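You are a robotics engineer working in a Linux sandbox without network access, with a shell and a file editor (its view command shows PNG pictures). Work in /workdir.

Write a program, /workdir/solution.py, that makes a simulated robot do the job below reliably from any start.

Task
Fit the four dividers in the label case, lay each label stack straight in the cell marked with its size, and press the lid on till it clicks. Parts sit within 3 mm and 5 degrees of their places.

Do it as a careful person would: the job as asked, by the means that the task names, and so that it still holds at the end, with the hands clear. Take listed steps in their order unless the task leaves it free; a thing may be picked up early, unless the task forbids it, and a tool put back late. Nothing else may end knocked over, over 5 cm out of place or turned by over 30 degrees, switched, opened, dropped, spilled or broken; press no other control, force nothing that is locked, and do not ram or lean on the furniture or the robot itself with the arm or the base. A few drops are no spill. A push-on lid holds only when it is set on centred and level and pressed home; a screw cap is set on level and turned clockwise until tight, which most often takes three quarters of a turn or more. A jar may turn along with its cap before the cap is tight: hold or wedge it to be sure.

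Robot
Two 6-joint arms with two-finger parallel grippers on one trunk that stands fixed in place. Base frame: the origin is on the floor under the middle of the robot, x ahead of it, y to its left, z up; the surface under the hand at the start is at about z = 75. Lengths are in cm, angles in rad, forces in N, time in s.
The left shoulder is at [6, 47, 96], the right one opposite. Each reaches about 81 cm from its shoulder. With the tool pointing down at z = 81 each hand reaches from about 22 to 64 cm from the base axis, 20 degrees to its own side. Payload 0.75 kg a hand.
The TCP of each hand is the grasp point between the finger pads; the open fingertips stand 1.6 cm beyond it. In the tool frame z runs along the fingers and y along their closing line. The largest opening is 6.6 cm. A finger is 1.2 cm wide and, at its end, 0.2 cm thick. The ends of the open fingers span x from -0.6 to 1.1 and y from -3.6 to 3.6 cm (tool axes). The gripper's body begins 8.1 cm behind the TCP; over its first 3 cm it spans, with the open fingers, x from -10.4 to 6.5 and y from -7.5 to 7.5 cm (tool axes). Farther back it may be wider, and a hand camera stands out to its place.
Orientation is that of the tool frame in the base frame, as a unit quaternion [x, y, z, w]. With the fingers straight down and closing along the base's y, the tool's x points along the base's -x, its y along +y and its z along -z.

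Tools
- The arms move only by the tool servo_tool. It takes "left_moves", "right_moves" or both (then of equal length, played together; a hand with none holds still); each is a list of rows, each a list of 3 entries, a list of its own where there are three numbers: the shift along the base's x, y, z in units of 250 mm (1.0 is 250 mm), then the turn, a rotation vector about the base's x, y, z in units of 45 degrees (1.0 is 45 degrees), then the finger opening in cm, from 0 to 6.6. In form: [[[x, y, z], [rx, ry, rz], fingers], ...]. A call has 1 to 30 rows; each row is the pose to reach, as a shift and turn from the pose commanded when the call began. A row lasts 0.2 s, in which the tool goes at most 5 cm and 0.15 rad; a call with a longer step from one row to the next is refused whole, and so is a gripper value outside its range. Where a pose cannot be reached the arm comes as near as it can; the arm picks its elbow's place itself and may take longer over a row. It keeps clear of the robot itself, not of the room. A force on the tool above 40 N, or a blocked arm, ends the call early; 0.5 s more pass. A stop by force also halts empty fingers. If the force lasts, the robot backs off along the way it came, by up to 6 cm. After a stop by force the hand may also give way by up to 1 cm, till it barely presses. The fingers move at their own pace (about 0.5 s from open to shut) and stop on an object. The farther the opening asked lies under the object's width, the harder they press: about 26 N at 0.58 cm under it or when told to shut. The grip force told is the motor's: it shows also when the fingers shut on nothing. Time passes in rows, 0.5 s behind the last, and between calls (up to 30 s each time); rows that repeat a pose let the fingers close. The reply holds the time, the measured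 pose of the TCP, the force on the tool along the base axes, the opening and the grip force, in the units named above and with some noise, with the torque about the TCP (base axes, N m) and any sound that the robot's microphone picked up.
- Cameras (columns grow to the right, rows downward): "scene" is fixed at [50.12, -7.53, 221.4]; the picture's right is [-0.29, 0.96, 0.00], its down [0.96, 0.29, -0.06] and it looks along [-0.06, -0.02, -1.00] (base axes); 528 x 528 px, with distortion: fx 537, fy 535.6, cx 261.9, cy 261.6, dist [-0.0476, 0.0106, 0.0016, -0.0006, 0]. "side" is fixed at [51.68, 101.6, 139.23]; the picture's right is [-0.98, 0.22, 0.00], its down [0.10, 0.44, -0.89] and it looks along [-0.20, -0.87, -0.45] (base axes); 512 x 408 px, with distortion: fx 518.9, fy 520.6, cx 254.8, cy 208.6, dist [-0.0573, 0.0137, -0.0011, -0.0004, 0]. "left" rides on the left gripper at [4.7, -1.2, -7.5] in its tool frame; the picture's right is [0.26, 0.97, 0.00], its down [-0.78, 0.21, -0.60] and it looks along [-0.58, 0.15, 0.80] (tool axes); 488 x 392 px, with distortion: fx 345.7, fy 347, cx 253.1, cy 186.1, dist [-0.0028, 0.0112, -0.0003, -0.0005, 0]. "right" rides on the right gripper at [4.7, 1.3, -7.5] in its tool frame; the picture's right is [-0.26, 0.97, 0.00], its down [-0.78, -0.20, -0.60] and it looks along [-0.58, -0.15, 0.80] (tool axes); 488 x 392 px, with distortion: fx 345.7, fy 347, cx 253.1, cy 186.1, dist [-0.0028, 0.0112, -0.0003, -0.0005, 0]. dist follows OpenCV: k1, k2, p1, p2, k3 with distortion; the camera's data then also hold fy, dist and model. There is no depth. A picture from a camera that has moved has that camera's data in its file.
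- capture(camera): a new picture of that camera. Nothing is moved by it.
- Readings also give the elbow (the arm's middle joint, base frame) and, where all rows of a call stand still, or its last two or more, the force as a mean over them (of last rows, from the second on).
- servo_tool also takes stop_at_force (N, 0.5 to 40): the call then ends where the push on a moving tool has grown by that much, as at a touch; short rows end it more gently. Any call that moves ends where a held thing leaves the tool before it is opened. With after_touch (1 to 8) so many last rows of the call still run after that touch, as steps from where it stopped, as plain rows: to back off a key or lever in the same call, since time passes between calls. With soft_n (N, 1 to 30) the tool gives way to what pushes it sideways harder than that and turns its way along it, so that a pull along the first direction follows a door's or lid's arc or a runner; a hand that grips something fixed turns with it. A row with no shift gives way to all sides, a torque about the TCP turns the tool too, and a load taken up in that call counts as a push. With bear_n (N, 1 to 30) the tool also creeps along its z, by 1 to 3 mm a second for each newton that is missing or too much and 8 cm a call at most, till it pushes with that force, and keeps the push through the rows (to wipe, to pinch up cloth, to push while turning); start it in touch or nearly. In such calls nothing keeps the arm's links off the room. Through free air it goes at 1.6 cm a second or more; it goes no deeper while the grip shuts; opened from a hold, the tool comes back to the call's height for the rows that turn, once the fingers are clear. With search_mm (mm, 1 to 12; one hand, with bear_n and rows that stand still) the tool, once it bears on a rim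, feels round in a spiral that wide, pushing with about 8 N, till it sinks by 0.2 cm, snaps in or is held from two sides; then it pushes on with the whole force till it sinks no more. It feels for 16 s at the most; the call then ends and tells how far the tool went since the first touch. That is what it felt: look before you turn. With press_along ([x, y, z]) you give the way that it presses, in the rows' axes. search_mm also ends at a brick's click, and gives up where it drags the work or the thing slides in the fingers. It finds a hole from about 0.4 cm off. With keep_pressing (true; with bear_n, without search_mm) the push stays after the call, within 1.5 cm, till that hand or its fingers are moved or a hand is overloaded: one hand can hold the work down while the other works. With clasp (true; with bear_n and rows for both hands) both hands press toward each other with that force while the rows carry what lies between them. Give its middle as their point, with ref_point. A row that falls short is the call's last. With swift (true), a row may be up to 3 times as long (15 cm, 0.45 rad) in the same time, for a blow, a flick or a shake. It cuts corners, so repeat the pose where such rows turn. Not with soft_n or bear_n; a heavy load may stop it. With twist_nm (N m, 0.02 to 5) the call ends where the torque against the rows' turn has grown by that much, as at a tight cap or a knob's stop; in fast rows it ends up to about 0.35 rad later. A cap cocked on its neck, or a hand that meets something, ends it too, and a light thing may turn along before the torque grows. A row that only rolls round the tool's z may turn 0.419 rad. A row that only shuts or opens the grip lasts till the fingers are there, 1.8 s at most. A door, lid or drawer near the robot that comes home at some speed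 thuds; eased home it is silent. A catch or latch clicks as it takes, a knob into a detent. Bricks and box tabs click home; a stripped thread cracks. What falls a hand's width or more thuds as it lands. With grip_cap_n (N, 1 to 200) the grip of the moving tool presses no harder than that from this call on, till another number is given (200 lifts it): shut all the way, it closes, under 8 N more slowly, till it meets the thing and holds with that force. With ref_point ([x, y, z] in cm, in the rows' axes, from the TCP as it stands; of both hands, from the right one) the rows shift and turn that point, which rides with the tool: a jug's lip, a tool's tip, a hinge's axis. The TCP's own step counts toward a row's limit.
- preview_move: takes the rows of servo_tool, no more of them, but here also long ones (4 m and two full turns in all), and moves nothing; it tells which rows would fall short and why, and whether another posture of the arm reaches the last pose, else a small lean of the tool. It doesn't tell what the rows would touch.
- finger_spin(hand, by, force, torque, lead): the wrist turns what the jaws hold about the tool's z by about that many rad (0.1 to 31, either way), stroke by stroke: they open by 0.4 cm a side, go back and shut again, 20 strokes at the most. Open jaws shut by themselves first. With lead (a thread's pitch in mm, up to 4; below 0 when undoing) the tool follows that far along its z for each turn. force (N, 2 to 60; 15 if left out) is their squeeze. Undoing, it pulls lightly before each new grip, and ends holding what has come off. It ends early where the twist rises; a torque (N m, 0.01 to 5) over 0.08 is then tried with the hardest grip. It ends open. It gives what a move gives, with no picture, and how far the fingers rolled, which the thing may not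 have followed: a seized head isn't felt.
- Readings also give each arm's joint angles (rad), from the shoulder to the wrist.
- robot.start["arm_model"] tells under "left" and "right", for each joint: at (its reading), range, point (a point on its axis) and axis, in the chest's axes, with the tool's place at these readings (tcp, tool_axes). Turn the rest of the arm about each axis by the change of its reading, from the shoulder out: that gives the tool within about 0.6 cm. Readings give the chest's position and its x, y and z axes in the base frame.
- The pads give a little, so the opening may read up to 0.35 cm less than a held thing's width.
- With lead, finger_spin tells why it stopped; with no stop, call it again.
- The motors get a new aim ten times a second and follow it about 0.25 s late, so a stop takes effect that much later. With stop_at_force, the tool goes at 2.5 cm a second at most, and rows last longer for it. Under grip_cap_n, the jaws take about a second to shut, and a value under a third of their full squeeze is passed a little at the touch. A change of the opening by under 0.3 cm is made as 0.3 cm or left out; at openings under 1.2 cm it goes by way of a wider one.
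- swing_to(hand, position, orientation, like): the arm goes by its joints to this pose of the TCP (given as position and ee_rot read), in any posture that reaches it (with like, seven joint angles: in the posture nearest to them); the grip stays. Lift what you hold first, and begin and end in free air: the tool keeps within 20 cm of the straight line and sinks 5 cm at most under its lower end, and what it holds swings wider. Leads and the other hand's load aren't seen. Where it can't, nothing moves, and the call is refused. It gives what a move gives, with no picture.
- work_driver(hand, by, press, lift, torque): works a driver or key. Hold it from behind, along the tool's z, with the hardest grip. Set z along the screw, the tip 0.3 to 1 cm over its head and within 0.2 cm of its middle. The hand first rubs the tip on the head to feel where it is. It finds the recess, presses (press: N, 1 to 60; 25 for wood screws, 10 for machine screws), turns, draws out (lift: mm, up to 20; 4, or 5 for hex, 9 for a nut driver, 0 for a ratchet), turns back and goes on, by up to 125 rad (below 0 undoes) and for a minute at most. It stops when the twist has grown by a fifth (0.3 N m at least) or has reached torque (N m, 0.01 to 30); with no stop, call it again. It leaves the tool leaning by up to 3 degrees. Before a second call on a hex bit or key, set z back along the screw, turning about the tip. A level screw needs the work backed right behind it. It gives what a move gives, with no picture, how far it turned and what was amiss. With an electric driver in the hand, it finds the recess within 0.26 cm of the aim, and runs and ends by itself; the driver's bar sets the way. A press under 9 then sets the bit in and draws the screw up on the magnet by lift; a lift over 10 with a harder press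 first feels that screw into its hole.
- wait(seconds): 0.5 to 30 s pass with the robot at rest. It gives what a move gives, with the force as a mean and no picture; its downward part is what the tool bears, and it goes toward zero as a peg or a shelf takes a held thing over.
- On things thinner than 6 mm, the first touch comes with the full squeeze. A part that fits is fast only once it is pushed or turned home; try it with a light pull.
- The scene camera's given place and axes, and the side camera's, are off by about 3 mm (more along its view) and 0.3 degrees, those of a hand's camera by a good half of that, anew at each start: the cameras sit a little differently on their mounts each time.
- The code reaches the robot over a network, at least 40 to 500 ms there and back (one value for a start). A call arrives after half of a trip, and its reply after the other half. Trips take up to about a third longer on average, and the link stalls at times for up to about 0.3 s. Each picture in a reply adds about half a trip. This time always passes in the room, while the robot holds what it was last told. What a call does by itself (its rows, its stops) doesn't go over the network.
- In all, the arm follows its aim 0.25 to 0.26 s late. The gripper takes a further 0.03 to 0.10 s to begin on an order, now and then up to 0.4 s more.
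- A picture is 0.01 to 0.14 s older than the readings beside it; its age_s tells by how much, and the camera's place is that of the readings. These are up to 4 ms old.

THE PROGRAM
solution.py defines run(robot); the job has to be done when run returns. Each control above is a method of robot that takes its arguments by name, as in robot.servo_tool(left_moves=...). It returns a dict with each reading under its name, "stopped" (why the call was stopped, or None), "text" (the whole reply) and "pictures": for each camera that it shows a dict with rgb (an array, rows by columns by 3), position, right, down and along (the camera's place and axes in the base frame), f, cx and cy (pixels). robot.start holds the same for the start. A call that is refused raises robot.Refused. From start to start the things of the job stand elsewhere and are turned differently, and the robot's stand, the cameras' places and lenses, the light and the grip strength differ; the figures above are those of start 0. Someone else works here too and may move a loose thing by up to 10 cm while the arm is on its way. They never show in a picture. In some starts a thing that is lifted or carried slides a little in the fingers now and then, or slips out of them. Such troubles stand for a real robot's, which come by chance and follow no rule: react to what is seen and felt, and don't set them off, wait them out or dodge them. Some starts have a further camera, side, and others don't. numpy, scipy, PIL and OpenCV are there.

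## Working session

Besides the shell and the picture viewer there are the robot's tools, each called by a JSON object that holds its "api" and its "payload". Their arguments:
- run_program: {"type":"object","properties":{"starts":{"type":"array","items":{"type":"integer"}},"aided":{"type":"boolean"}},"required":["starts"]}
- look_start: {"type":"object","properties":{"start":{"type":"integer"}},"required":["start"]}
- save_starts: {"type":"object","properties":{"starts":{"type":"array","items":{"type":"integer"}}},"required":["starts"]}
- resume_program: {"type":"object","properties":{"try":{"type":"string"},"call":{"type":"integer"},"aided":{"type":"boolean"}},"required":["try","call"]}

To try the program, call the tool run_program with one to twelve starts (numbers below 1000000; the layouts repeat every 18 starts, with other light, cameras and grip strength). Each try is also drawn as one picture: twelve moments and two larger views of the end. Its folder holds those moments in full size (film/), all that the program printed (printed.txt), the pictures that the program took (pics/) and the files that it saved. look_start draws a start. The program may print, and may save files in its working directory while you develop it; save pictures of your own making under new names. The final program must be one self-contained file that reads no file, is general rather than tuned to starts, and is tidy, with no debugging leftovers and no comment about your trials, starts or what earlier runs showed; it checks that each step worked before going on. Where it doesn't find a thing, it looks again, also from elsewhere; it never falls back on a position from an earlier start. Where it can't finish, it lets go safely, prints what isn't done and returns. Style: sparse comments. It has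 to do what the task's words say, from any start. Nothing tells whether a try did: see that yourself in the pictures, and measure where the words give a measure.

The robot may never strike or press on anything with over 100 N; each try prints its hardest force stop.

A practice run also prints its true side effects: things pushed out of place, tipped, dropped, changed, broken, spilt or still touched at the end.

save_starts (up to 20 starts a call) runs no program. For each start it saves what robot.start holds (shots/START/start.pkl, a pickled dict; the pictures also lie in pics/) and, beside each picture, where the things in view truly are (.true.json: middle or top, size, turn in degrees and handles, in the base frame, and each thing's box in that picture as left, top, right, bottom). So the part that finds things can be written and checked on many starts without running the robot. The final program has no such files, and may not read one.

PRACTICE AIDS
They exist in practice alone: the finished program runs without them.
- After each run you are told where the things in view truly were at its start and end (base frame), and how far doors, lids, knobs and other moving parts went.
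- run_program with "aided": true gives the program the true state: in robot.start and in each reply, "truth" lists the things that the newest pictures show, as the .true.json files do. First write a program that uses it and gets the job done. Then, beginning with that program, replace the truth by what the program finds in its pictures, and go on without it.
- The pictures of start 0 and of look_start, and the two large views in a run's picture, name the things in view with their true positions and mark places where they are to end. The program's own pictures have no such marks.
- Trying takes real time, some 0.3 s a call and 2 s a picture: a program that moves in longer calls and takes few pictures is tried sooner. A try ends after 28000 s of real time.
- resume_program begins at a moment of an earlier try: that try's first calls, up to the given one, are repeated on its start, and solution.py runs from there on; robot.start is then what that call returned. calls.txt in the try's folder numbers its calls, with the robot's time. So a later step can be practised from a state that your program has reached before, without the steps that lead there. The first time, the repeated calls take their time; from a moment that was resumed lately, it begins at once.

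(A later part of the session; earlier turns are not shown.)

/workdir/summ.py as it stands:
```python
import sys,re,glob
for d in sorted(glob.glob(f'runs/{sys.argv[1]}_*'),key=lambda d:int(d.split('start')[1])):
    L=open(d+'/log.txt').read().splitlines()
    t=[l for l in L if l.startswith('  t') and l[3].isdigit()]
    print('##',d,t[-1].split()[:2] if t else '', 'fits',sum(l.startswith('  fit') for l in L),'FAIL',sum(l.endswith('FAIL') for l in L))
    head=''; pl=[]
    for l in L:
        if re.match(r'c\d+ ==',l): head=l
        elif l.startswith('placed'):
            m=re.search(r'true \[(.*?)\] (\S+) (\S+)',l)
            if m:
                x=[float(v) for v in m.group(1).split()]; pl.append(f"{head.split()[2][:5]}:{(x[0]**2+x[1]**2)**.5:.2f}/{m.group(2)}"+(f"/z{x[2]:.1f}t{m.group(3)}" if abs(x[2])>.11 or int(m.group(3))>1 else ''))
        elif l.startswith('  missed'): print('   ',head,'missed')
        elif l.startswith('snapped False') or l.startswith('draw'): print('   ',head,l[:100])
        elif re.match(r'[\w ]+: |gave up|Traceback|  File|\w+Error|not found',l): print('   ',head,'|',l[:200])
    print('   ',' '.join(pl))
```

{"api": "run_program", "payload": {"starts": [3058,3029,3041,3042,3043,3044,3045,3046,3047,3048], "aided": true}}

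```text
start 3058: the program ran to its end; ended at 978 s after 577 calls; force stops 0; side effects: none; picture: runs/032_start3058/film.png
truly, at the start (base frame, cm): label case middle [53.3, -11.3, 76.5], turned -91.0 degrees; long divider middle [52.7, -26.2, 76.4], turned 0.0 degrees; short divider middle [52.7, -29.7, 76.4], turned 0.0 degrees; long divider middle [52.7, -33.2, 76.4], turned 0.0 degrees; short divider middle [52.7, -36.7, 76.4], turned 0.0 degrees; label stack middle [55.1, 6.1, 76.5], turned -90.0 degrees; label stack middle [50.4, 22.9, 76.5], turned -98.0 degrees; label stack middle [61.9, 14.0, 76.5], turned -96.0 degrees; label stack middle [49.0, 6.8, 76.5], turned -101.0 degrees; label stack middle [62.5, 22.0, 76.5], turned -88.0 degrees; label stack middle [61.2, 5.6, 76.5], turned -98.0 degrees; label stack middle [56.4, 22.4, 76.5], turned -88.0 degrees; label stack middle [49.7, 14.6, 76.5], turned -90.0 degrees; label stack middle [55.8, 14.3, 76.5], turned -95.0 degrees; case lid middle [52.7, -50.3, 77.0], turned -90.0 degrees
truly, at the end (base frame, cm): label case middle [48.3, -11.2, 76.5], turned -94.0 degrees; long divider middle [50.9, -11.4, 76.4], turned -94.0 degrees; short divider middle [48.5, -8.2, 76.4], turned -4.0 degrees; long divider middle [45.8, -11.1, 76.4], turned -94.0 degrees; short divider middle [48.1, -14.3, 76.4], turned -4.0 degrees; label stack middle [53.7, -5.5, 76.5], turned -94.0 degrees; label stack middle [53.3, -11.6, 76.5], turned -94.0 degrees; label stack middle [53.0, -17.7, 76.5], turned -94.0 degrees; label stack middle [48.7, -5.1, 76.5], turned -94.0 degrees; label stack middle [48.4, -11.3, 76.5], turned -94.0 degrees; label stack middle [47.8, -17.3, 76.5], turned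 -94.0 degrees; label stack middle [43.7, -4.7, 76.5], turned -94.0 degrees; label stack middle [43.2, -10.9, 76.5], turned -94.0 degrees; label stack middle [42.9, -16.9, 76.5], turned -94.0 degrees; case lid middle [48.3, -11.2, 79.0], turned -94.0 degrees

start 3029: the program ran to its end; ended at 736 s after 561 calls; force stops 0; side effects: none; picture: runs/032_start3029/film.png
truly, at the start (base frame, cm): label case middle [50.5, -6.0, 76.5], turned -90.0 degrees; long divider middle [51.2, -20.6, 76.4], turned -1.0 degrees; short divider middle [51.2, -24.1, 76.4], turned -1.0 degrees; long divider middle [51.1, -27.6, 76.4], turned -1.0 degrees; short divider middle [51.1, -31.1, 76.4], turned -1.0 degrees; label stack middle [50.3, 10.5, 76.5], turned -88.0 degrees; label stack middle [44.8, 27.0, 76.5], turned -95.0 degrees; label stack middle [56.7, 18.6, 76.5], turned -94.0 degrees; label stack middle [44.2, 10.8, 76.5], turned -98.0 degrees; label stack middle [57.0, 26.7, 76.5], turned -85.0 degrees; label stack middle [56.4, 10.3, 76.5], turned -96.0 degrees; label stack middle [50.9, 26.8, 76.5], turned -85.0 degrees; label stack middle [44.5, 18.7, 76.5], turned -87.0 degrees; label stack middle [50.6, 18.7, 76.5], turned -92.0 degrees; case lid middle [50.9, -44.7, 77.0], turned -91.0 degrees; label stack tray middle [50.6, 18.7, 75.6], turned -92.0 degrees
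truly, at the end (base frame, cm): label case middle [43.1, -3.9, 76.5], turned -95.0 degrees; long divider middle [45.6, -4.1, 76.4], turned -95.0 degrees; short divider middle [43.4, -0.9, 76.4], turned -5.0 degrees; long divider middle [40.6, -3.6, 76.4], turned -95.0 degrees; short divider middle [42.8, -6.9, 76.4], turned -6.0 degrees; label stack middle [48.7, 1.7, 76.5], turned -94.0 degrees; label stack middle [48.2, -4.3, 76.5], turned -96.0 degrees; label stack middle [47.6, -10.5, 76.5], turned -95.0 degrees; label stack middle [43.6, 2.1, 76.5], turned -95.0 degrees; label stack middle [43.1, -3.9, 76.5], turned -95.0 degrees; label stack middle [42.6, -9.9, 76.5], turned -96.0 degrees; label stack middle [38.6, 2.8, 76.5], turned -95.0 degrees; label stack middle [38.0, -3.4, 76.5], turned -95.0 degrees; label stack middle [37.5, -9.4, 76.5], turned -96.0 degrees; case lid middle [43.1, -3.9, 79.0], turned -95.0 degrees

start 3041: the program ran to its end; ended at 594 s after 445 calls; force stops 0; side effects: none; picture: runs/032_start3041/film.png
truly, at the start (base frame, cm): label case middle [45.5, -21.4, 76.5], turned -93.0 degrees; long divider middle [46.3, -38.2, 76.4], turned -7.0 degrees; short divider middle [45.8, -41.7, 76.4], turned -7.0 degrees; long divider middle [45.4, -45.2, 76.4], turned -7.0 degrees; short divider middle [44.9, -48.7, 76.4], turned -7.0 degrees; label stack middle [44.0, -3.4, 76.5], turned -89.0 degrees; label stack middle [38.9, 13.2, 76.5], turned -97.0 degrees; label stack middle [50.6, 4.6, 76.5], turned -95.0 degrees; label stack middle [37.9, -2.9, 76.5], turned -100.0 degrees; label stack middle [51.1, 12.7, 76.5], turned -87.0 degrees; label stack middle [50.1, -3.8, 76.5], turned -97.0 degrees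; label stack middle [45.0, 12.9, 76.5], turned -87.0 degrees; label stack middle [38.4, 5.0, 76.5], turned -89.0 degrees; label stack middle [44.5, 4.8, 76.5], turned -94.0 degrees; case lid middle [43.2, -62.2, 77.0], turned -97.0 degrees; label stack tray middle [44.5, 4.8, 75.6], turned -94.0 degrees
truly, at the end (base frame, cm): label case middle [43.7, -21.6, 76.5], turned -95.0 degrees; long divider middle [46.2, -21.8, 76.4], turned -95.0 degrees; short divider middle [43.9, -18.6, 76.4], turned -5.0 degrees; long divider middle [41.1, -21.4, 76.4], turned -95.0 degrees; short divider middle [43.4, -24.6, 76.4], turned -5.0 degrees; label stack middle [49.3, -15.9, 76.5], turned -95.0 degrees; label stack middle [48.7, -22.0, 76.5], turned -95.0 degrees; label stack middle [48.1, -28.1, 76.5], turned -95.0 degrees; label stack middle [44.1, -15.5, 76.5], turned -95.0 degrees; label stack middle [43.6, -21.7, 76.5], turned -95.0 degrees; label stack middle [43.2, -27.5, 76.5], turned -95.0 degrees; label stack middle [39.1, -15.1, 76.5], turned -95.0 degrees; label stack middle [38.6, -21.2, 76.5], turned -95.0 degrees; label stack middle [38.1, -27.4, 76.5], turned -94.0 degrees; case lid middle [43.7, -21.6, 79.0], turned -95.0 degrees

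start 3042: the program ran to its end; ended at 625 s after 475 calls; force stops 0; side effects: none; picture: runs/032_start3042/film.png
truly, at the start (base frame, cm): label case middle [46.7, -11.6, 76.5], turned -89.0 degrees; long divider middle [42.6, -27.8, 76.4], turned 2.0 degrees; short divider middle [42.7, -31.3, 76.4], turned 2.0 degrees; long divider middle [42.8, -34.8, 76.4], turned 2.0 degrees; short divider middle [42.9, -38.3, 76.4], turned 2.0 degrees; label stack middle [43.8, 6.3, 76.5], turned -86.0 degrees; label stack middle [37.7, 22.6, 76.5], turned -93.0 degrees; label stack middle [49.9, 14.7, 76.5], turned -92.0 degrees; label stack middle [37.7, 6.4, 76.5], turned -96.0 degrees; label stack middle [49.9, 22.8, 76.5], turned -83.0 degrees; label stack middle [49.9, 6.3, 76.5], turned -94.0 degrees; label stack middle [43.8, 22.6, 76.5], turned -83.0 degrees; label stack middle [37.7, 14.3, 76.5], turned -85.0 degrees; label stack middle [43.8, 14.5, 76.5], turned -90.0 degrees; case lid middle [43.4, -51.9, 77.0], turned -88.0 degrees; label stack tray middle [43.8, 14.5, 75.6], turned -90.0 degrees
truly, at the end (base frame, cm): label case middle [45.5, -11.6, 76.5], turned -90.0 degrees; long divider middle [48.0, -11.6, 76.4], turned -90.0 degrees; short divider middle [45.5, -8.6, 76.4], turned 0.0 degrees; long divider middle [43.0, -11.6, 76.4], turned -90.0 degrees; short divider middle [45.5, -14.6, 76.4], turned 0.0 degrees; label stack middle [50.6, -5.5, 76.5], turned -90.0 degrees; label stack middle [50.6, -11.5, 76.5], turned -90.0 degrees; label stack middle [50.5, -17.8, 76.5], turned -90.0 degrees; label stack middle [45.4, -5.5, 76.5], turned -91.0 degrees; label stack middle [45.5, -11.6, 76.5], turned -90.0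 degrees; label stack middle [45.4, -17.7, 76.5], turned -90.0 degrees; label stack middle [40.4, -5.5, 76.5], turned -90.0 degrees; label stack middle [40.3, -11.6, 76.5], turned -90.0 degrees; label stack middle [40.4, -17.7, 76.5], turned -90.0 degrees; case lid middle [45.5, -11.6, 79.0], turned -90.0 degrees

start 3043: the program ran to its end; ended at 609 s after 443 calls; force stops 0; side effects: none; picture: runs/032_start3043/film.png
truly, at the start (base frame, cm): label case middle [42.0, -5.1, 76.5], turned -89.0 degrees; long divider middle [40.5, -21.4, 76.4], turned -1.0 degrees; short divider middle [40.4, -24.9, 76.4], turned -1.0 degrees; long divider middle [40.4, -28.4, 76.4], turned -1.0 degrees; short divider middle [40.3, -31.9, 76.4], turned -1.0 degrees; label stack middle [37.9, 11.5, 76.5], turned -83.0 degrees; label stack middle [31.1, 27.5, 76.5], turned -90.0 degrees; label stack middle [43.6, 20.2, 76.5], turned -89.0 degrees; label stack middle [31.8, 11.4, 76.5], turned -94.0 degrees; label stack middle [43.3, 28.3, 76.5], turned -80.0 degrees; label stack middle [44.0, 11.9, 76.5], turned -91.0 degrees; label stack middle [37.2, 27.8, 76.5], turned -81.0 degrees; label stack middle [31.5, 19.3, 76.5], turned -82.0 degrees; label stack middle [37.6, 19.8, 76.5], turned -87.0 degrees; case lid middle [40.1, -45.5, 77.0], turned -91.0 degrees; label stack tray middle [37.6, 19.7, 75.6], turned -87.0 degrees
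truly, at the end (base frame, cm): label case middle [40.7, -5.2, 76.5], turned -90.0 degrees; long divider middle [43.3, -5.1, 76.4], turned -90.0 degrees; short divider middle [40.7, -2.1, 76.4], turned 0.0 degrees; long divider middle [38.2, -5.2, 76.4], turned -90.0 degrees; short divider middle [40.7, -8.2, 76.4], turned 0.0 degrees; label stack middle [45.7, 1.0, 76.5], turned -90.0 degrees; label stack middle [45.7, -5.1, 76.5], turned -90.0 degrees; label stack middle [45.9, -11.2, 76.5], turned -90.0 degrees; label stack middle [40.6, 0.9, 76.5], turned -90.0 degrees; label stack middle [40.7, -5.1, 76.5], turned -90.0 degrees; label stack middle [40.8, -11.3, 76.5], turned -90.0 degrees; label stack middle [35.6, 1.0, 76.5], turned -89.0 degrees; label stack middle [35.6, -5.2, 76.5], turned -89.0 degrees; label stack middle [35.6, -11.3, 76.5], turned -90.0 degrees; case lid middle [40.7, -5.2, 79.0], turned -90.0 degrees; label stack tray middle [37.6, 19.7, 75.6], turned -87.0 degrees

start 3044: the program ran to its end; ended at 527 s after 418 calls; force stops 0; side effects: none; picture: runs/032_start3044/film.png
truly, at the start (base frame, cm): label case middle [36.3, -11.4, 76.5], turned -91.0 degrees; long divider middle [33.3, -27.2, 76.4], turned 4.0 degrees; short divider middle [33.6, -30.7, 76.4], turned 4.0 degrees; long divider middle [33.9, -34.2, 76.4], turned 4.0 degrees; short divider middle [34.1, -37.7, 76.4], turned 4.0 degrees; label stack middle [34.9, 5.5, 76.5], turned -88.0 degrees; label stack middle [29.5, 22.0, 76.5], turned -95.0 degrees; label stack middle [41.4, 13.6, 76.5], turned -94.0 degrees; label stack middle [28.8, 5.9, 76.5], turned -99.0 degrees; label stack middle [41.7, 21.7, 76.5], turned -85.0 degrees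; label stack middle [41.0, 5.3, 76.5], turned -96.0 degrees; label stack middle [35.6, 21.8, 76.5], turned -86.0 degrees; label stack middle [29.2, 13.8, 76.5], turned -88.0 degrees; label stack middle [35.3, 13.7, 76.5], turned -93.0 degrees; case lid middle [35.2, -51.3, 77.0], turned -86.0 degrees; label stack tray middle [35.3, 13.7, 75.6], turned -92.0 degrees
truly, at the end (base frame, cm): label case middle [38.0, -11.1, 76.5], turned -93.0 degrees; long divider middle [40.5, -11.3, 76.4], turned -93.0 degrees; short divider middle [38.2, -8.1, 76.4], turned -3.0 degrees; long divider middle [35.5, -11.0, 76.4], turned -93.0 degrees; short divider middle [37.8, -14.2, 76.4], turned -3.0 degrees; label stack middle [43.4, -5.3, 76.5], turned -93.0 degrees; label stack middle [43.1, -11.3, 76.5], turned -93.0 degrees; label stack middle [42.7, -17.4, 76.5], turned -93.0 degrees; label stack middle [38.2, -5.0, 76.5], turned -93.0 degrees; label stack middle [38.1, -11.1, 76.5], turned -93.0 degrees; label stack middle [37.7, -17.3, 76.5], turned -93.0 degrees; label stack middle [33.3, -4.8, 76.5], turned -93.0 degrees; label stack middle [32.9, -10.9, 76.5], turned -93.0 degrees; label stack middle [32.5, -17.0, 76.5], turned -93.0 degrees; case lid middle [38.0, -11.1, 79.0], turned -93.0 degrees; label stack tray middle [35.3, 13.7, 75.6], turned -92.0 degrees

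start 3045: the program ran to its end; ended at 732 s after 465 calls; force stops 0; side effects: none; picture: runs/032_start3045/film.png
truly, at the start (base frame, cm): label case middle [43.6, -15.9, 76.5], turned -96.0 degrees; long divider middle [43.8, -32.1, 76.4], turned 0.0 degrees; short divider middle [43.8, -35.6, 76.4], turned 0.0 degrees; long divider middle [43.8, -39.1, 76.4], turned 0.0 degrees; short divider middle [43.8, -42.6, 76.4], turned 0.0 degrees; label stack middle [42.9, 1.3, 76.5], turned -83.0 degrees; label stack middle [36.0, 17.3, 76.5], turned -90.0 degrees; label stack middle [48.6, 10.0, 76.5], turned -89.0 degrees; label stack middle [36.8, 1.2, 76.5], turned -94.0 degrees; label stack middle [48.2, 18.1, 76.5], turned -80.0 degrees; label stack middle [49.0, 1.7, 76.5], turned -91.0 degrees; label stack middle [42.1, 17.6, 76.5], turned -81.0 degrees; label stack middle [36.4, 9.1, 76.5], turned -82.0 degrees; label stack middle [42.5, 9.6, 76.5], turned -87.0 degrees; case lid middle [43.8, -56.2, 77.0], turned -90.0 degrees; label stack tray middle [42.5, 9.5, 75.6], turned -87.0 degrees
truly, at the end (base frame, cm): label case middle [41.6, -16.0, 76.5], turned -100.0 degrees; long divider middle [44.2, -16.4, 76.4], turned -100.0 degrees; short divider middle [42.2, -13.0, 76.4], turned -10.0 degrees; long divider middle [39.1, -15.6, 76.4], turned -100.0 degrees; short divider middle [41.1, -19.0, 76.4], turned -9.0 degrees; label stack middle [47.5, -10.9, 76.5], turned -100.0 degrees; label stack middle [46.6, -16.8, 76.5], turned -100.0 degrees; label stack middle [45.6, -22.9, 76.5], turned -100.0 degrees; label stack middle [42.6, -10.0, 76.5], turned -100.0 degrees; label stack middle [41.6, -16.1, 76.5],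 turned -100.0 degrees; label stack middle [40.6, -22.0, 76.5], turned -100.0 degrees; label stack middle [37.6, -9.0, 76.5], turned -100.0 degrees; label stack middle [36.6, -15.2, 76.5], turned -100.0 degrees; label stack middle [35.6, -21.2, 76.5], turned -99.0 degrees; case lid middle [41.6, -16.0, 79.0], turned -100.0 degrees

start 3046: the program ran to its end; ended at 769 s after 537 calls; force stops 0; side effects: none; picture: runs/032_start3046/film.png
truly, at the start (base frame, cm): label case middle [52.3, -11.9, 76.5], turned -94.0 degrees; long divider middle [50.7, -26.8, 76.4], turned -1.0 degrees; short divider middle [50.7, -30.3, 76.4], turned -1.0 degrees; long divider middle [50.6, -33.8, 76.4], turned -1.0 degrees; short divider middle [50.6, -37.3, 76.4], turned -1.0 degrees; label stack middle [48.9, 5.8, 76.5], turned -82.0 degrees; label stack middle [41.9, 21.7, 76.5], turned -90.0 degrees; label stack middle [54.6, 14.5, 76.5], turned -88.0 degrees; label stack middle [42.8, 5.6, 76.5], turned -93.0 degrees; label stack middle [54.1, 22.6, 76.5], turned -80.0 degrees; label stack middle [55.0, 6.2, 76.5], turned -90.0 degrees; label stack middle [48.0, 22.1, 76.5], turned -80.0 degrees; label stack middle [42.4, 13.5, 76.5], turned -82.0 degrees; label stack middle [48.5, 14.0, 76.5], turned -87.0 degrees; case lid middle [50.4, -50.9, 77.0], turned -91.0 degrees; label stack tray middle [48.5, 14.0, 75.6], turned -87.0 degrees
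truly, at the end (base frame, cm): label case middle [49.8, -11.6, 76.5], turned -96.0 degrees; long divider middle [52.3, -11.9, 76.4], turned -96.0 degrees; short divider middle [50.2, -8.6, 76.4], turned -6.0 degrees; long divider middle [47.3, -11.4, 76.4], turned -96.0 degrees; short divider middle [49.5, -14.7, 76.4], turned -6.0 degrees; label stack middle [55.6, -6.1, 76.5], turned -96.0 degrees; label stack middle [54.9, -12.0, 76.5], turned -96.0 degrees; label stack middle [54.1, -18.1, 76.5], turned -96.0 degrees; label stack middle [50.4, -5.5, 76.5], turned -96.0 degrees; label stack middle [49.8, -11.6, 76.5], turned -97.0 degrees; label stack middle [49.1, -17.7, 76.5], turned -96.0 degrees; label stack middle [45.3, -5.0, 76.5], turned -95.0 degrees; label stack middle [44.6, -11.1, 76.5], turned -96.0 degrees; label stack middle [44.0, -17.0, 76.5], turned -96.0 degrees; case lid middle [49.8, -11.6, 79.0], turned -96.0 degrees

start 3047: the program ran to its end; ended at 662 s after 509 calls; force stops 0; side effects: none; picture: runs/032_start3047/film.png
truly, at the start (base frame, cm): label case middle [50.5, -6.0, 76.5], turned -90.0 degrees; long divider middle [51.2, -20.6, 76.4], turned -1.0 degrees; short divider middle [51.2, -24.1, 76.4], turned -1.0 degrees; long divider middle [51.1, -27.6, 76.4], turned -1.0 degrees; short divider middle [51.1, -31.1, 76.4], turned -1.0 degrees; label stack middle [50.3, 10.5, 76.5], turned -88.0 degrees; label stack middle [44.8, 27.0, 76.5], turned -95.0 degrees; label stack middle [56.7, 18.6, 76.5], turned -94.0 degrees; label stack middle [44.2, 10.8, 76.5], turned -98.0 degrees; label stack middle [57.0, 26.7, 76.5], turned -85.0 degrees; label stack middle [56.4, 10.3, 76.5], turned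 -96.0 degrees; label stack middle [50.9, 26.8, 76.5], turned -85.0 degrees; label stack middle [44.5, 18.7, 76.5], turned -87.0 degrees; label stack middle [50.6, 18.7, 76.5], turned -92.0 degrees; case lid middle [50.9, -44.7, 77.0], turned -91.0 degrees; label stack tray middle [50.6, 18.7, 75.6], turned -92.0 degrees
truly, at the end (base frame, cm): label case middle [43.8, -5.8, 76.5], turned -94.0 degrees; long divider middle [46.3, -5.9, 76.4], turned -94.0 degrees; short divider middle [44.0, -2.7, 76.4], turned -4.0 degrees; long divider middle [41.2, -5.6, 76.4], turned -94.0 degrees; short divider middle [43.6, -8.8, 76.4], turned -4.0 degrees; label stack middle [49.3, 0.0, 76.5], turned -94.0 degrees; label stack middle [48.8, -6.2, 76.5], turned -94.0 degrees; label stack middle [48.5, -12.2, 76.5], turned -94.0 degrees; label stack middle [44.2, 0.3, 76.5], turned -93.0 degrees; label stack middle [43.6, -5.7, 76.5], turned -94.0 degrees; label stack middle [43.3, -11.9, 76.5], turned -94.0 degrees; label stack middle [39.0, 0.7, 76.5], turned -94.0 degrees; label stack middle [38.7, -5.5, 76.5], turned -94.0 degrees; label stack middle [38.2, -11.5, 76.5], turned -94.0 degrees; case lid middle [43.8, -5.8, 79.0], turned -94.0 degrees
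truly, parts that move: kitchen scale tare button slides from 0 (shut) to 2 (open) mm: -0 at the start, -0 to -0 on the way, -0 at the end

start 3048: the program ran to its end; ended at 625 s after 435 calls; force stops 0; side effects: none; picture: runs/032_start3048/film.png
truly, at the start (base frame, cm): label case middle [41.8, -1.1, 76.5], turned -91.0 degrees; long divider middle [46.5, -17.1, 76.4], turned -3.0 degrees; short divider middle [46.3, -20.6, 76.4], turned -3.0 degrees; long divider middle [46.1, -24.1, 76.4], turned -3.0 degrees; short divider middle [45.9, -27.6, 76.4], turned -3.0 degrees; label stack middle [42.9, 16.0, 76.5], turned -91.0 degrees; label stack middle [38.3, 32.8, 76.5], turned -98.0 degrees; label stack middle [49.7, 23.8, 76.5], turned -97.0 degrees; label stack middle [36.8, 16.7, 76.5], turned -101.0 degrees; label stack middle [50.5, 31.9, 76.5], turned -88.0 degrees; label stack middle [49.0, 15.5, 76.5], turned -99.0 degrees; label stack middle [44.4, 32.3, 76.5], turned -88.0 degrees; label stack middle [37.6, 24.6, 76.5], turned -90.0 degrees; label stack middle [43.6, 24.2, 76.5], turned -95.0 degrees; case lid middle [45.1, -41.2, 77.0], turned -93.0 degrees; label stack tray middle [43.6, 24.2, 75.6], turned -95.0 degrees
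truly, at the end (base frame, cm): label case middle [40.7, -0.7, 76.5], turned -94.0 degrees; long divider middle [43.3, -0.9, 76.4], turned -94.0 degrees; short divider middle [41.0, 2.4, 76.4], turned -4.0 degrees; long divider middle [38.2, -0.5, 76.4], turned -94.0 degrees; short divider middle [40.5, -3.7, 76.4], turned -4.0 degrees; label stack middle [46.3, 5.0, 76.5], turned -94.0 degrees; label stack middle [45.8, -1.1, 76.5], turned -94.0 degrees; label stack middle [45.4, -7.2, 76.5], turned -95.0 degrees; label stack middle [41.2, 5.3, 76.5], turned -94.0 degrees; label stack middle [40.6, -0.7, 76.5], turned -94.0 degrees; label stack middle [40.2, -6.8, 76.5], turned -94.0 degrees; label stack middle [36.0, 5.7, 76.5], turned -95.0 degrees; label stack middle [35.7, -0.4, 76.5], turned -94.0 degrees; label stack middle [35.1, -6.3, 76.5], turned -94.0 degrees; case lid middle [40.7, -0.7, 79.0], turned -94.0 degrees
```

```bash
cd /workdir; cp -r src src_032; export OMP_NUM_THREADS=1; python summ.py 032; python t56.py 032
```

```text
## runs/032_start3029 ['t736', 'c560'] fits 172 FAIL 6
    c15 == long divider 0 draw -5.5
    c76 == long divider 0 | long divider: it sticks above its place
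    c112 == long divider 1 missed
    c112 == long divider 1 missed
    c112 == long divider 1 missed
    c112 == long divider 1 missed
    c112 == long divider 1 missed
    c112 == long divider 1 | long divider: it does not meet the wall
    c147 == long divider 2 missed
    c147 == long divider 2 missed
    c147 == long divider 2 missed
    c147 == long divider 2 missed
    c147 == long divider 2 missed
    c198 == short divider 0 draw -0.5
    XL:0.08/0 S:0.13/1 5XL:0.04/0 6XL:0.03/0 XXXL:0.05/0 L:0.03/0 M:0.04/0 4XL:0.12/1 XXL:0.00/1 lid:0.00/0
## runs/032_start3041 ['t594', 'c444'] fits 144 FAIL 3
    c306 == M 0 | M: it lies askew
    XL:0.03/0 S:0.11/-1 5XL:0.05/0 6XL:0.07/1 XXXL:0.18/0 L:0.05/0 M:0.18/0 M:0.09/0 4XL:0.05/0 XXL:0.00/0 lid:0.00/0
## runs/032_start3042 ['t625', 'c474'] fits 154 FAIL 0
    XL:0.00/-1 S:0.10/0 5XL:0.00/-1 6XL:0.11/0 XXXL:0.01/0 L:0.10/0 M:0.10/-1 4XL:0.00/0 XXL:0.10/0 lid:0.00/0
## runs/032_start3043 ['t608', 'c442'] fits 136 FAIL 0
    c15 == long divider 0 missed
    c105 == short divider 0 missed
    XL:0.10/0 S:0.10/0 5XL:0.00/1 6XL:0.00/0 XXXL:0.00/0 L:0.14/0 M:0.14/0 4XL:0.00/1 XXL:0.10/0 lid:0.00/0
## runs/032_start3044 ['t527', 'c417'] fits 129 FAIL 2
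    XL:0.02/0 S:0.03/0 5XL:0.03/0 6XL:0.11/0 XXXL:0.13/0 L:0.09/0 M:0.07/0 4XL:0.09/0 XXL:0.10/0 lid:0.00/0
## runs/032_start3045 ['t731', 'c464'] fits 156 FAIL 6
    c213 == S 0 | S: the S is not where it was
    XL:0.06/0 S:0.10/0 5XL:0.04/0 6XL:0.03/0 XXXL:0.06/0 L:0.09/0 M:0.10/0 4XL:0.17/0 XXL:0.10/-1 lid:0.00/0
## runs/032_start3046 ['t768', 'c536'] fits 175 FAIL 20
    c15 == long divider 0 draw -1.0
    c338 == XXXL 0 | XXXL: the XXXL is not where it was
    XL:0.25/1 S:0.07/1 5XL:0.14/1 6XL:0.03/1 XXXL:0.06/1 L:0.17/0 M:0.15/0 4XL:0.20/1 XXL:0.00/-1 lid:0.00/0
## runs/032_start3047 ['t662', 'c508'] fits 161 FAIL 11
    c15 == long divider 0 draw -5.5
    c73 == long divider 0 missed
    c73 == long divider 0 missed
    c302 == XXXL 0 | XXXL: the XXXL is not where it was
    XL:0.11/1 S:0.03/0 5XL:0.10/0 6XL:0.09/0 XXXL:0.11/0 L:0.14/0 M:0.04/0 4XL:0.07/0 XXL:0.10/0 lid:0.00/0
## runs/032_start3048 ['t625', 'c434'] fits 141 FAIL 1
    XL:0.20/0 S:0.09/0 5XL:0.18/0 6XL:0.16/0 XXXL:0.03/0 L:0.07/-1 M:0.06/0 4XL:0.08/-1 XXL:0.10/0 lid:0.00/0
## runs/032_start3058 ['t978', 'c576'] fits 177 FAIL 12
    c16 == long divider 0 draw -3.0
    c237 == S 0 | S: the S is not where it was
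    c252 == S 1 | S: it lies askew
    XL:0.07/0 S:0.13/-1 S:0.12/-1 5XL:0.04/-1 6XL:0.13/0 XXXL:0.17/0 L:0.08/-1 M:0.19/-1 4XL:0.08/0 XXL:0.10/0 lid:0.00/0
032_start3029 case moved [-0.1 -0.1] 1.0 mean shift [0.05 0.02] worst 0.25 -> 0.19 9
032_start3041 case moved [0. 0.] 0.0 mean shift [-0.02 -0.02] worst 0.18 -> 0.18 9
032_start3042 case moved [0. 0.] 0.0 mean shift [-0.06 -0.02] worst 0.14 -> 0.14 9
032_start3043 case moved [-0.1 -0.1] 0.0 mean shift [-0.    0.01] worst 0.14 -> 0.14 9
032_start3044 case moved [-0.1 -0.1] 0.0 mean shift [ 0.   -0.01] worst 0.14 -> 0.12 9
032_start3045 case moved [-0.2  0.1] -1.0 mean shift [ 0.01 -0.03] worst 0.18 -> 0.18 9
032_start3046 case moved [-0.1  0. ] 0.0 mean shift [ 0.05 -0.02] worst 0.24 -> 0.17 9
032_start3047 case moved [0.2 0. ] 0.0 mean shift [-0.08  0.04] worst 0.14 -> 0.22 9
032_start3048 case moved [ 0.  -0.1] 0.0 mean shift [-0.03 -0.04] worst 0.20 -> 0.16 9
032_start3058 case moved [-0.2 -0.2] 0.0 mean shift [ 0.02 -0.01] worst 0.19 -> 0.14 9
```

```bash
cd /workdir; for a in "3045 c213" "3046 c338" "3047 c302" "3058 c237"; do set -- $a; echo "### $1"; grep -A26 "^$2 ==" runs/032_start$1/log.txt | grep -v "^  t[0-9]" | cut -c1-150; done
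```

```text
### 3045
c213 == S 0
  fit60 r S n76 share 0.94 0.88 rms 0.55 sur 1 hue 1.00 
  fit61 r S n76 share 0.06 0.07 rms 0.51 sur 0 hue 0.00 FAIL
  fit62 r S n60 share 0.26 0.26 rms 0.60 sur 6 hue 0.00 FAIL
  fit63 r S n74 share 0.13 0.12 rms 0.63 sur 5 hue 0.00 FAIL
  fit64 r S n66 share 0.23 0.19 rms 0.33 sur 7 hue 0.00 FAIL
  fit65 r S n76 share 0.04 0.03 rms 0.49 sur 2 hue 0.00 FAIL
S: the S is not where it was
  (trouble at call 217 )
c217 == S 1
case 0.75 [ 41.5  -16.25] -9.0
L 1.68 [48.5   9.75] 0.0
M 1.56 [35.75 17.25] 6.0
S 0.69 [36.5   0.75] 12.0
XXXL 1.72 [48.75  1.5 ] 0.0
XXL 1.57 [48. 18.] 12.0
6XL 1.63 [42.25  9.5 ] 0.0
5XL 1.68 [36.25  9.  ] 6.0
4XL 1.57 [42.  17.5] 12.0
### 3046
c338 == XXXL 0
pass left 58.0 [90.  0. 35.] -10.0
  fit105 l XXXL n76 share 0.79 0.77 rms 0.59 sur 3 hue 1.00 
  fit106 l XXXL n76 share 0.82 0.81 rms 0.64 sur 3 hue 1.00 
  fit107 l XXXL n76 share 0.76 0.75 rms 0.57 sur 1 hue 1.00 
  pick true-est [-0.7   0.71]
  fit108 l XXXL n32 share 0.88 0.62 rms 0.28 sur 1 hue 1.00 
  fit109 r XXXL n76 share 0.00 0.01 rms 9.00 sur 0 hue 1.00 FAIL
  fit110 r XXXL n76 share 0.00 0.01 rms 9.00 sur 0 hue 1.00 FAIL
  fit111 r XXXL n76 share 0.00 0.01 rms 9.00 sur 0 hue 1.00 FAIL
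  fit112 r XXXL n60 share 0.03 0.03 rms 0.77 sur 7 hue 1.00 FAIL
  fit113 r XXXL n74 share 0.08 0.06 rms 0.55 sur 8 hue 1.00 FAIL
### 3047
c302 == XXXL 0
pass left 101.17 [90. -5. 35.] -25.0
  fit89 l XXXL n76 share 0.77 0.71 rms 0.44 sur 1 hue 1.00 
  fit90 l XXXL n76 share 0.70 0.57 rms 0.46 sur 1 hue 1.00 
  fit91 l XXXL n76 share 0.87 0.86 rms 0.53 sur 1 hue 1.00 
  fit92 l XXXL n76 share 0.89 0.84 rms 0.55 sur 0 hue 1.00 
  pick true-est [-1.09 -0.55]
  fit93 l XXXL n31 share 0.97 0.89 rms 0.34 sur 2 hue 1.00 
  fit94 r XXXL n76 share 0.90 0.88 rms 0.53 sur 1 hue 1.00 
  fit95 r XXXL n76 share 0.02 0.01 rms 0.80 sur 0 hue 1.00 FAIL
  fit96 r XXXL n76 share 0.01 0.01 rms 0.08 sur 0 hue 1.00 FAIL
  fit97 r XXXL n76 share 0.01 0.01 rms 0.10 sur 0 hue 1.00 FAIL
### 3058
c237 == S 0
pass left 82.98 [90.  0. 35.] -25.0
  fit56 l finge n58 share 0.83 0.71 rms 0.11 sur 0 hue 1.00 
  fit57 l S n76 share 0.92 0.88 rms 0.48 sur 2 hue 1.00 
  fit58 l S n60 share 0.88 0.82 rms 0.49 sur 1 hue 1.00 
  pick true-est [0.02 0.47]
  fit59 l S n30 share 0.97 0.88 rms 0.29 sur 0 hue 1.00 
  fit60 r S n76 share 0.21 0.11 rms 0.55 sur 10 hue 0.39 FAIL
  fit61 r S n76 share 0.22 0.11 rms 0.53 sur 11 hue 0.39 FAIL
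  fit62 r S n76 share 0.22 0.15 rms 0.67 sur 12 hue 0.41 FAIL
  fit63 r S n76 share 0.23 0.23 rms 0.53 sur 8 hue 0.35 FAIL
  fit64 r S n76 share 0.34 0.03 rms 0.48 sur 12 hue 0.57 FAIL
  fit65 r S n76 share 0.35 0.09 rms 0.54 sur 11 hue 0.54 FAIL
  fit66 r S n76 share 0.31 0.13 rms 0.70 sur 8 hue 0.52 FAIL
```

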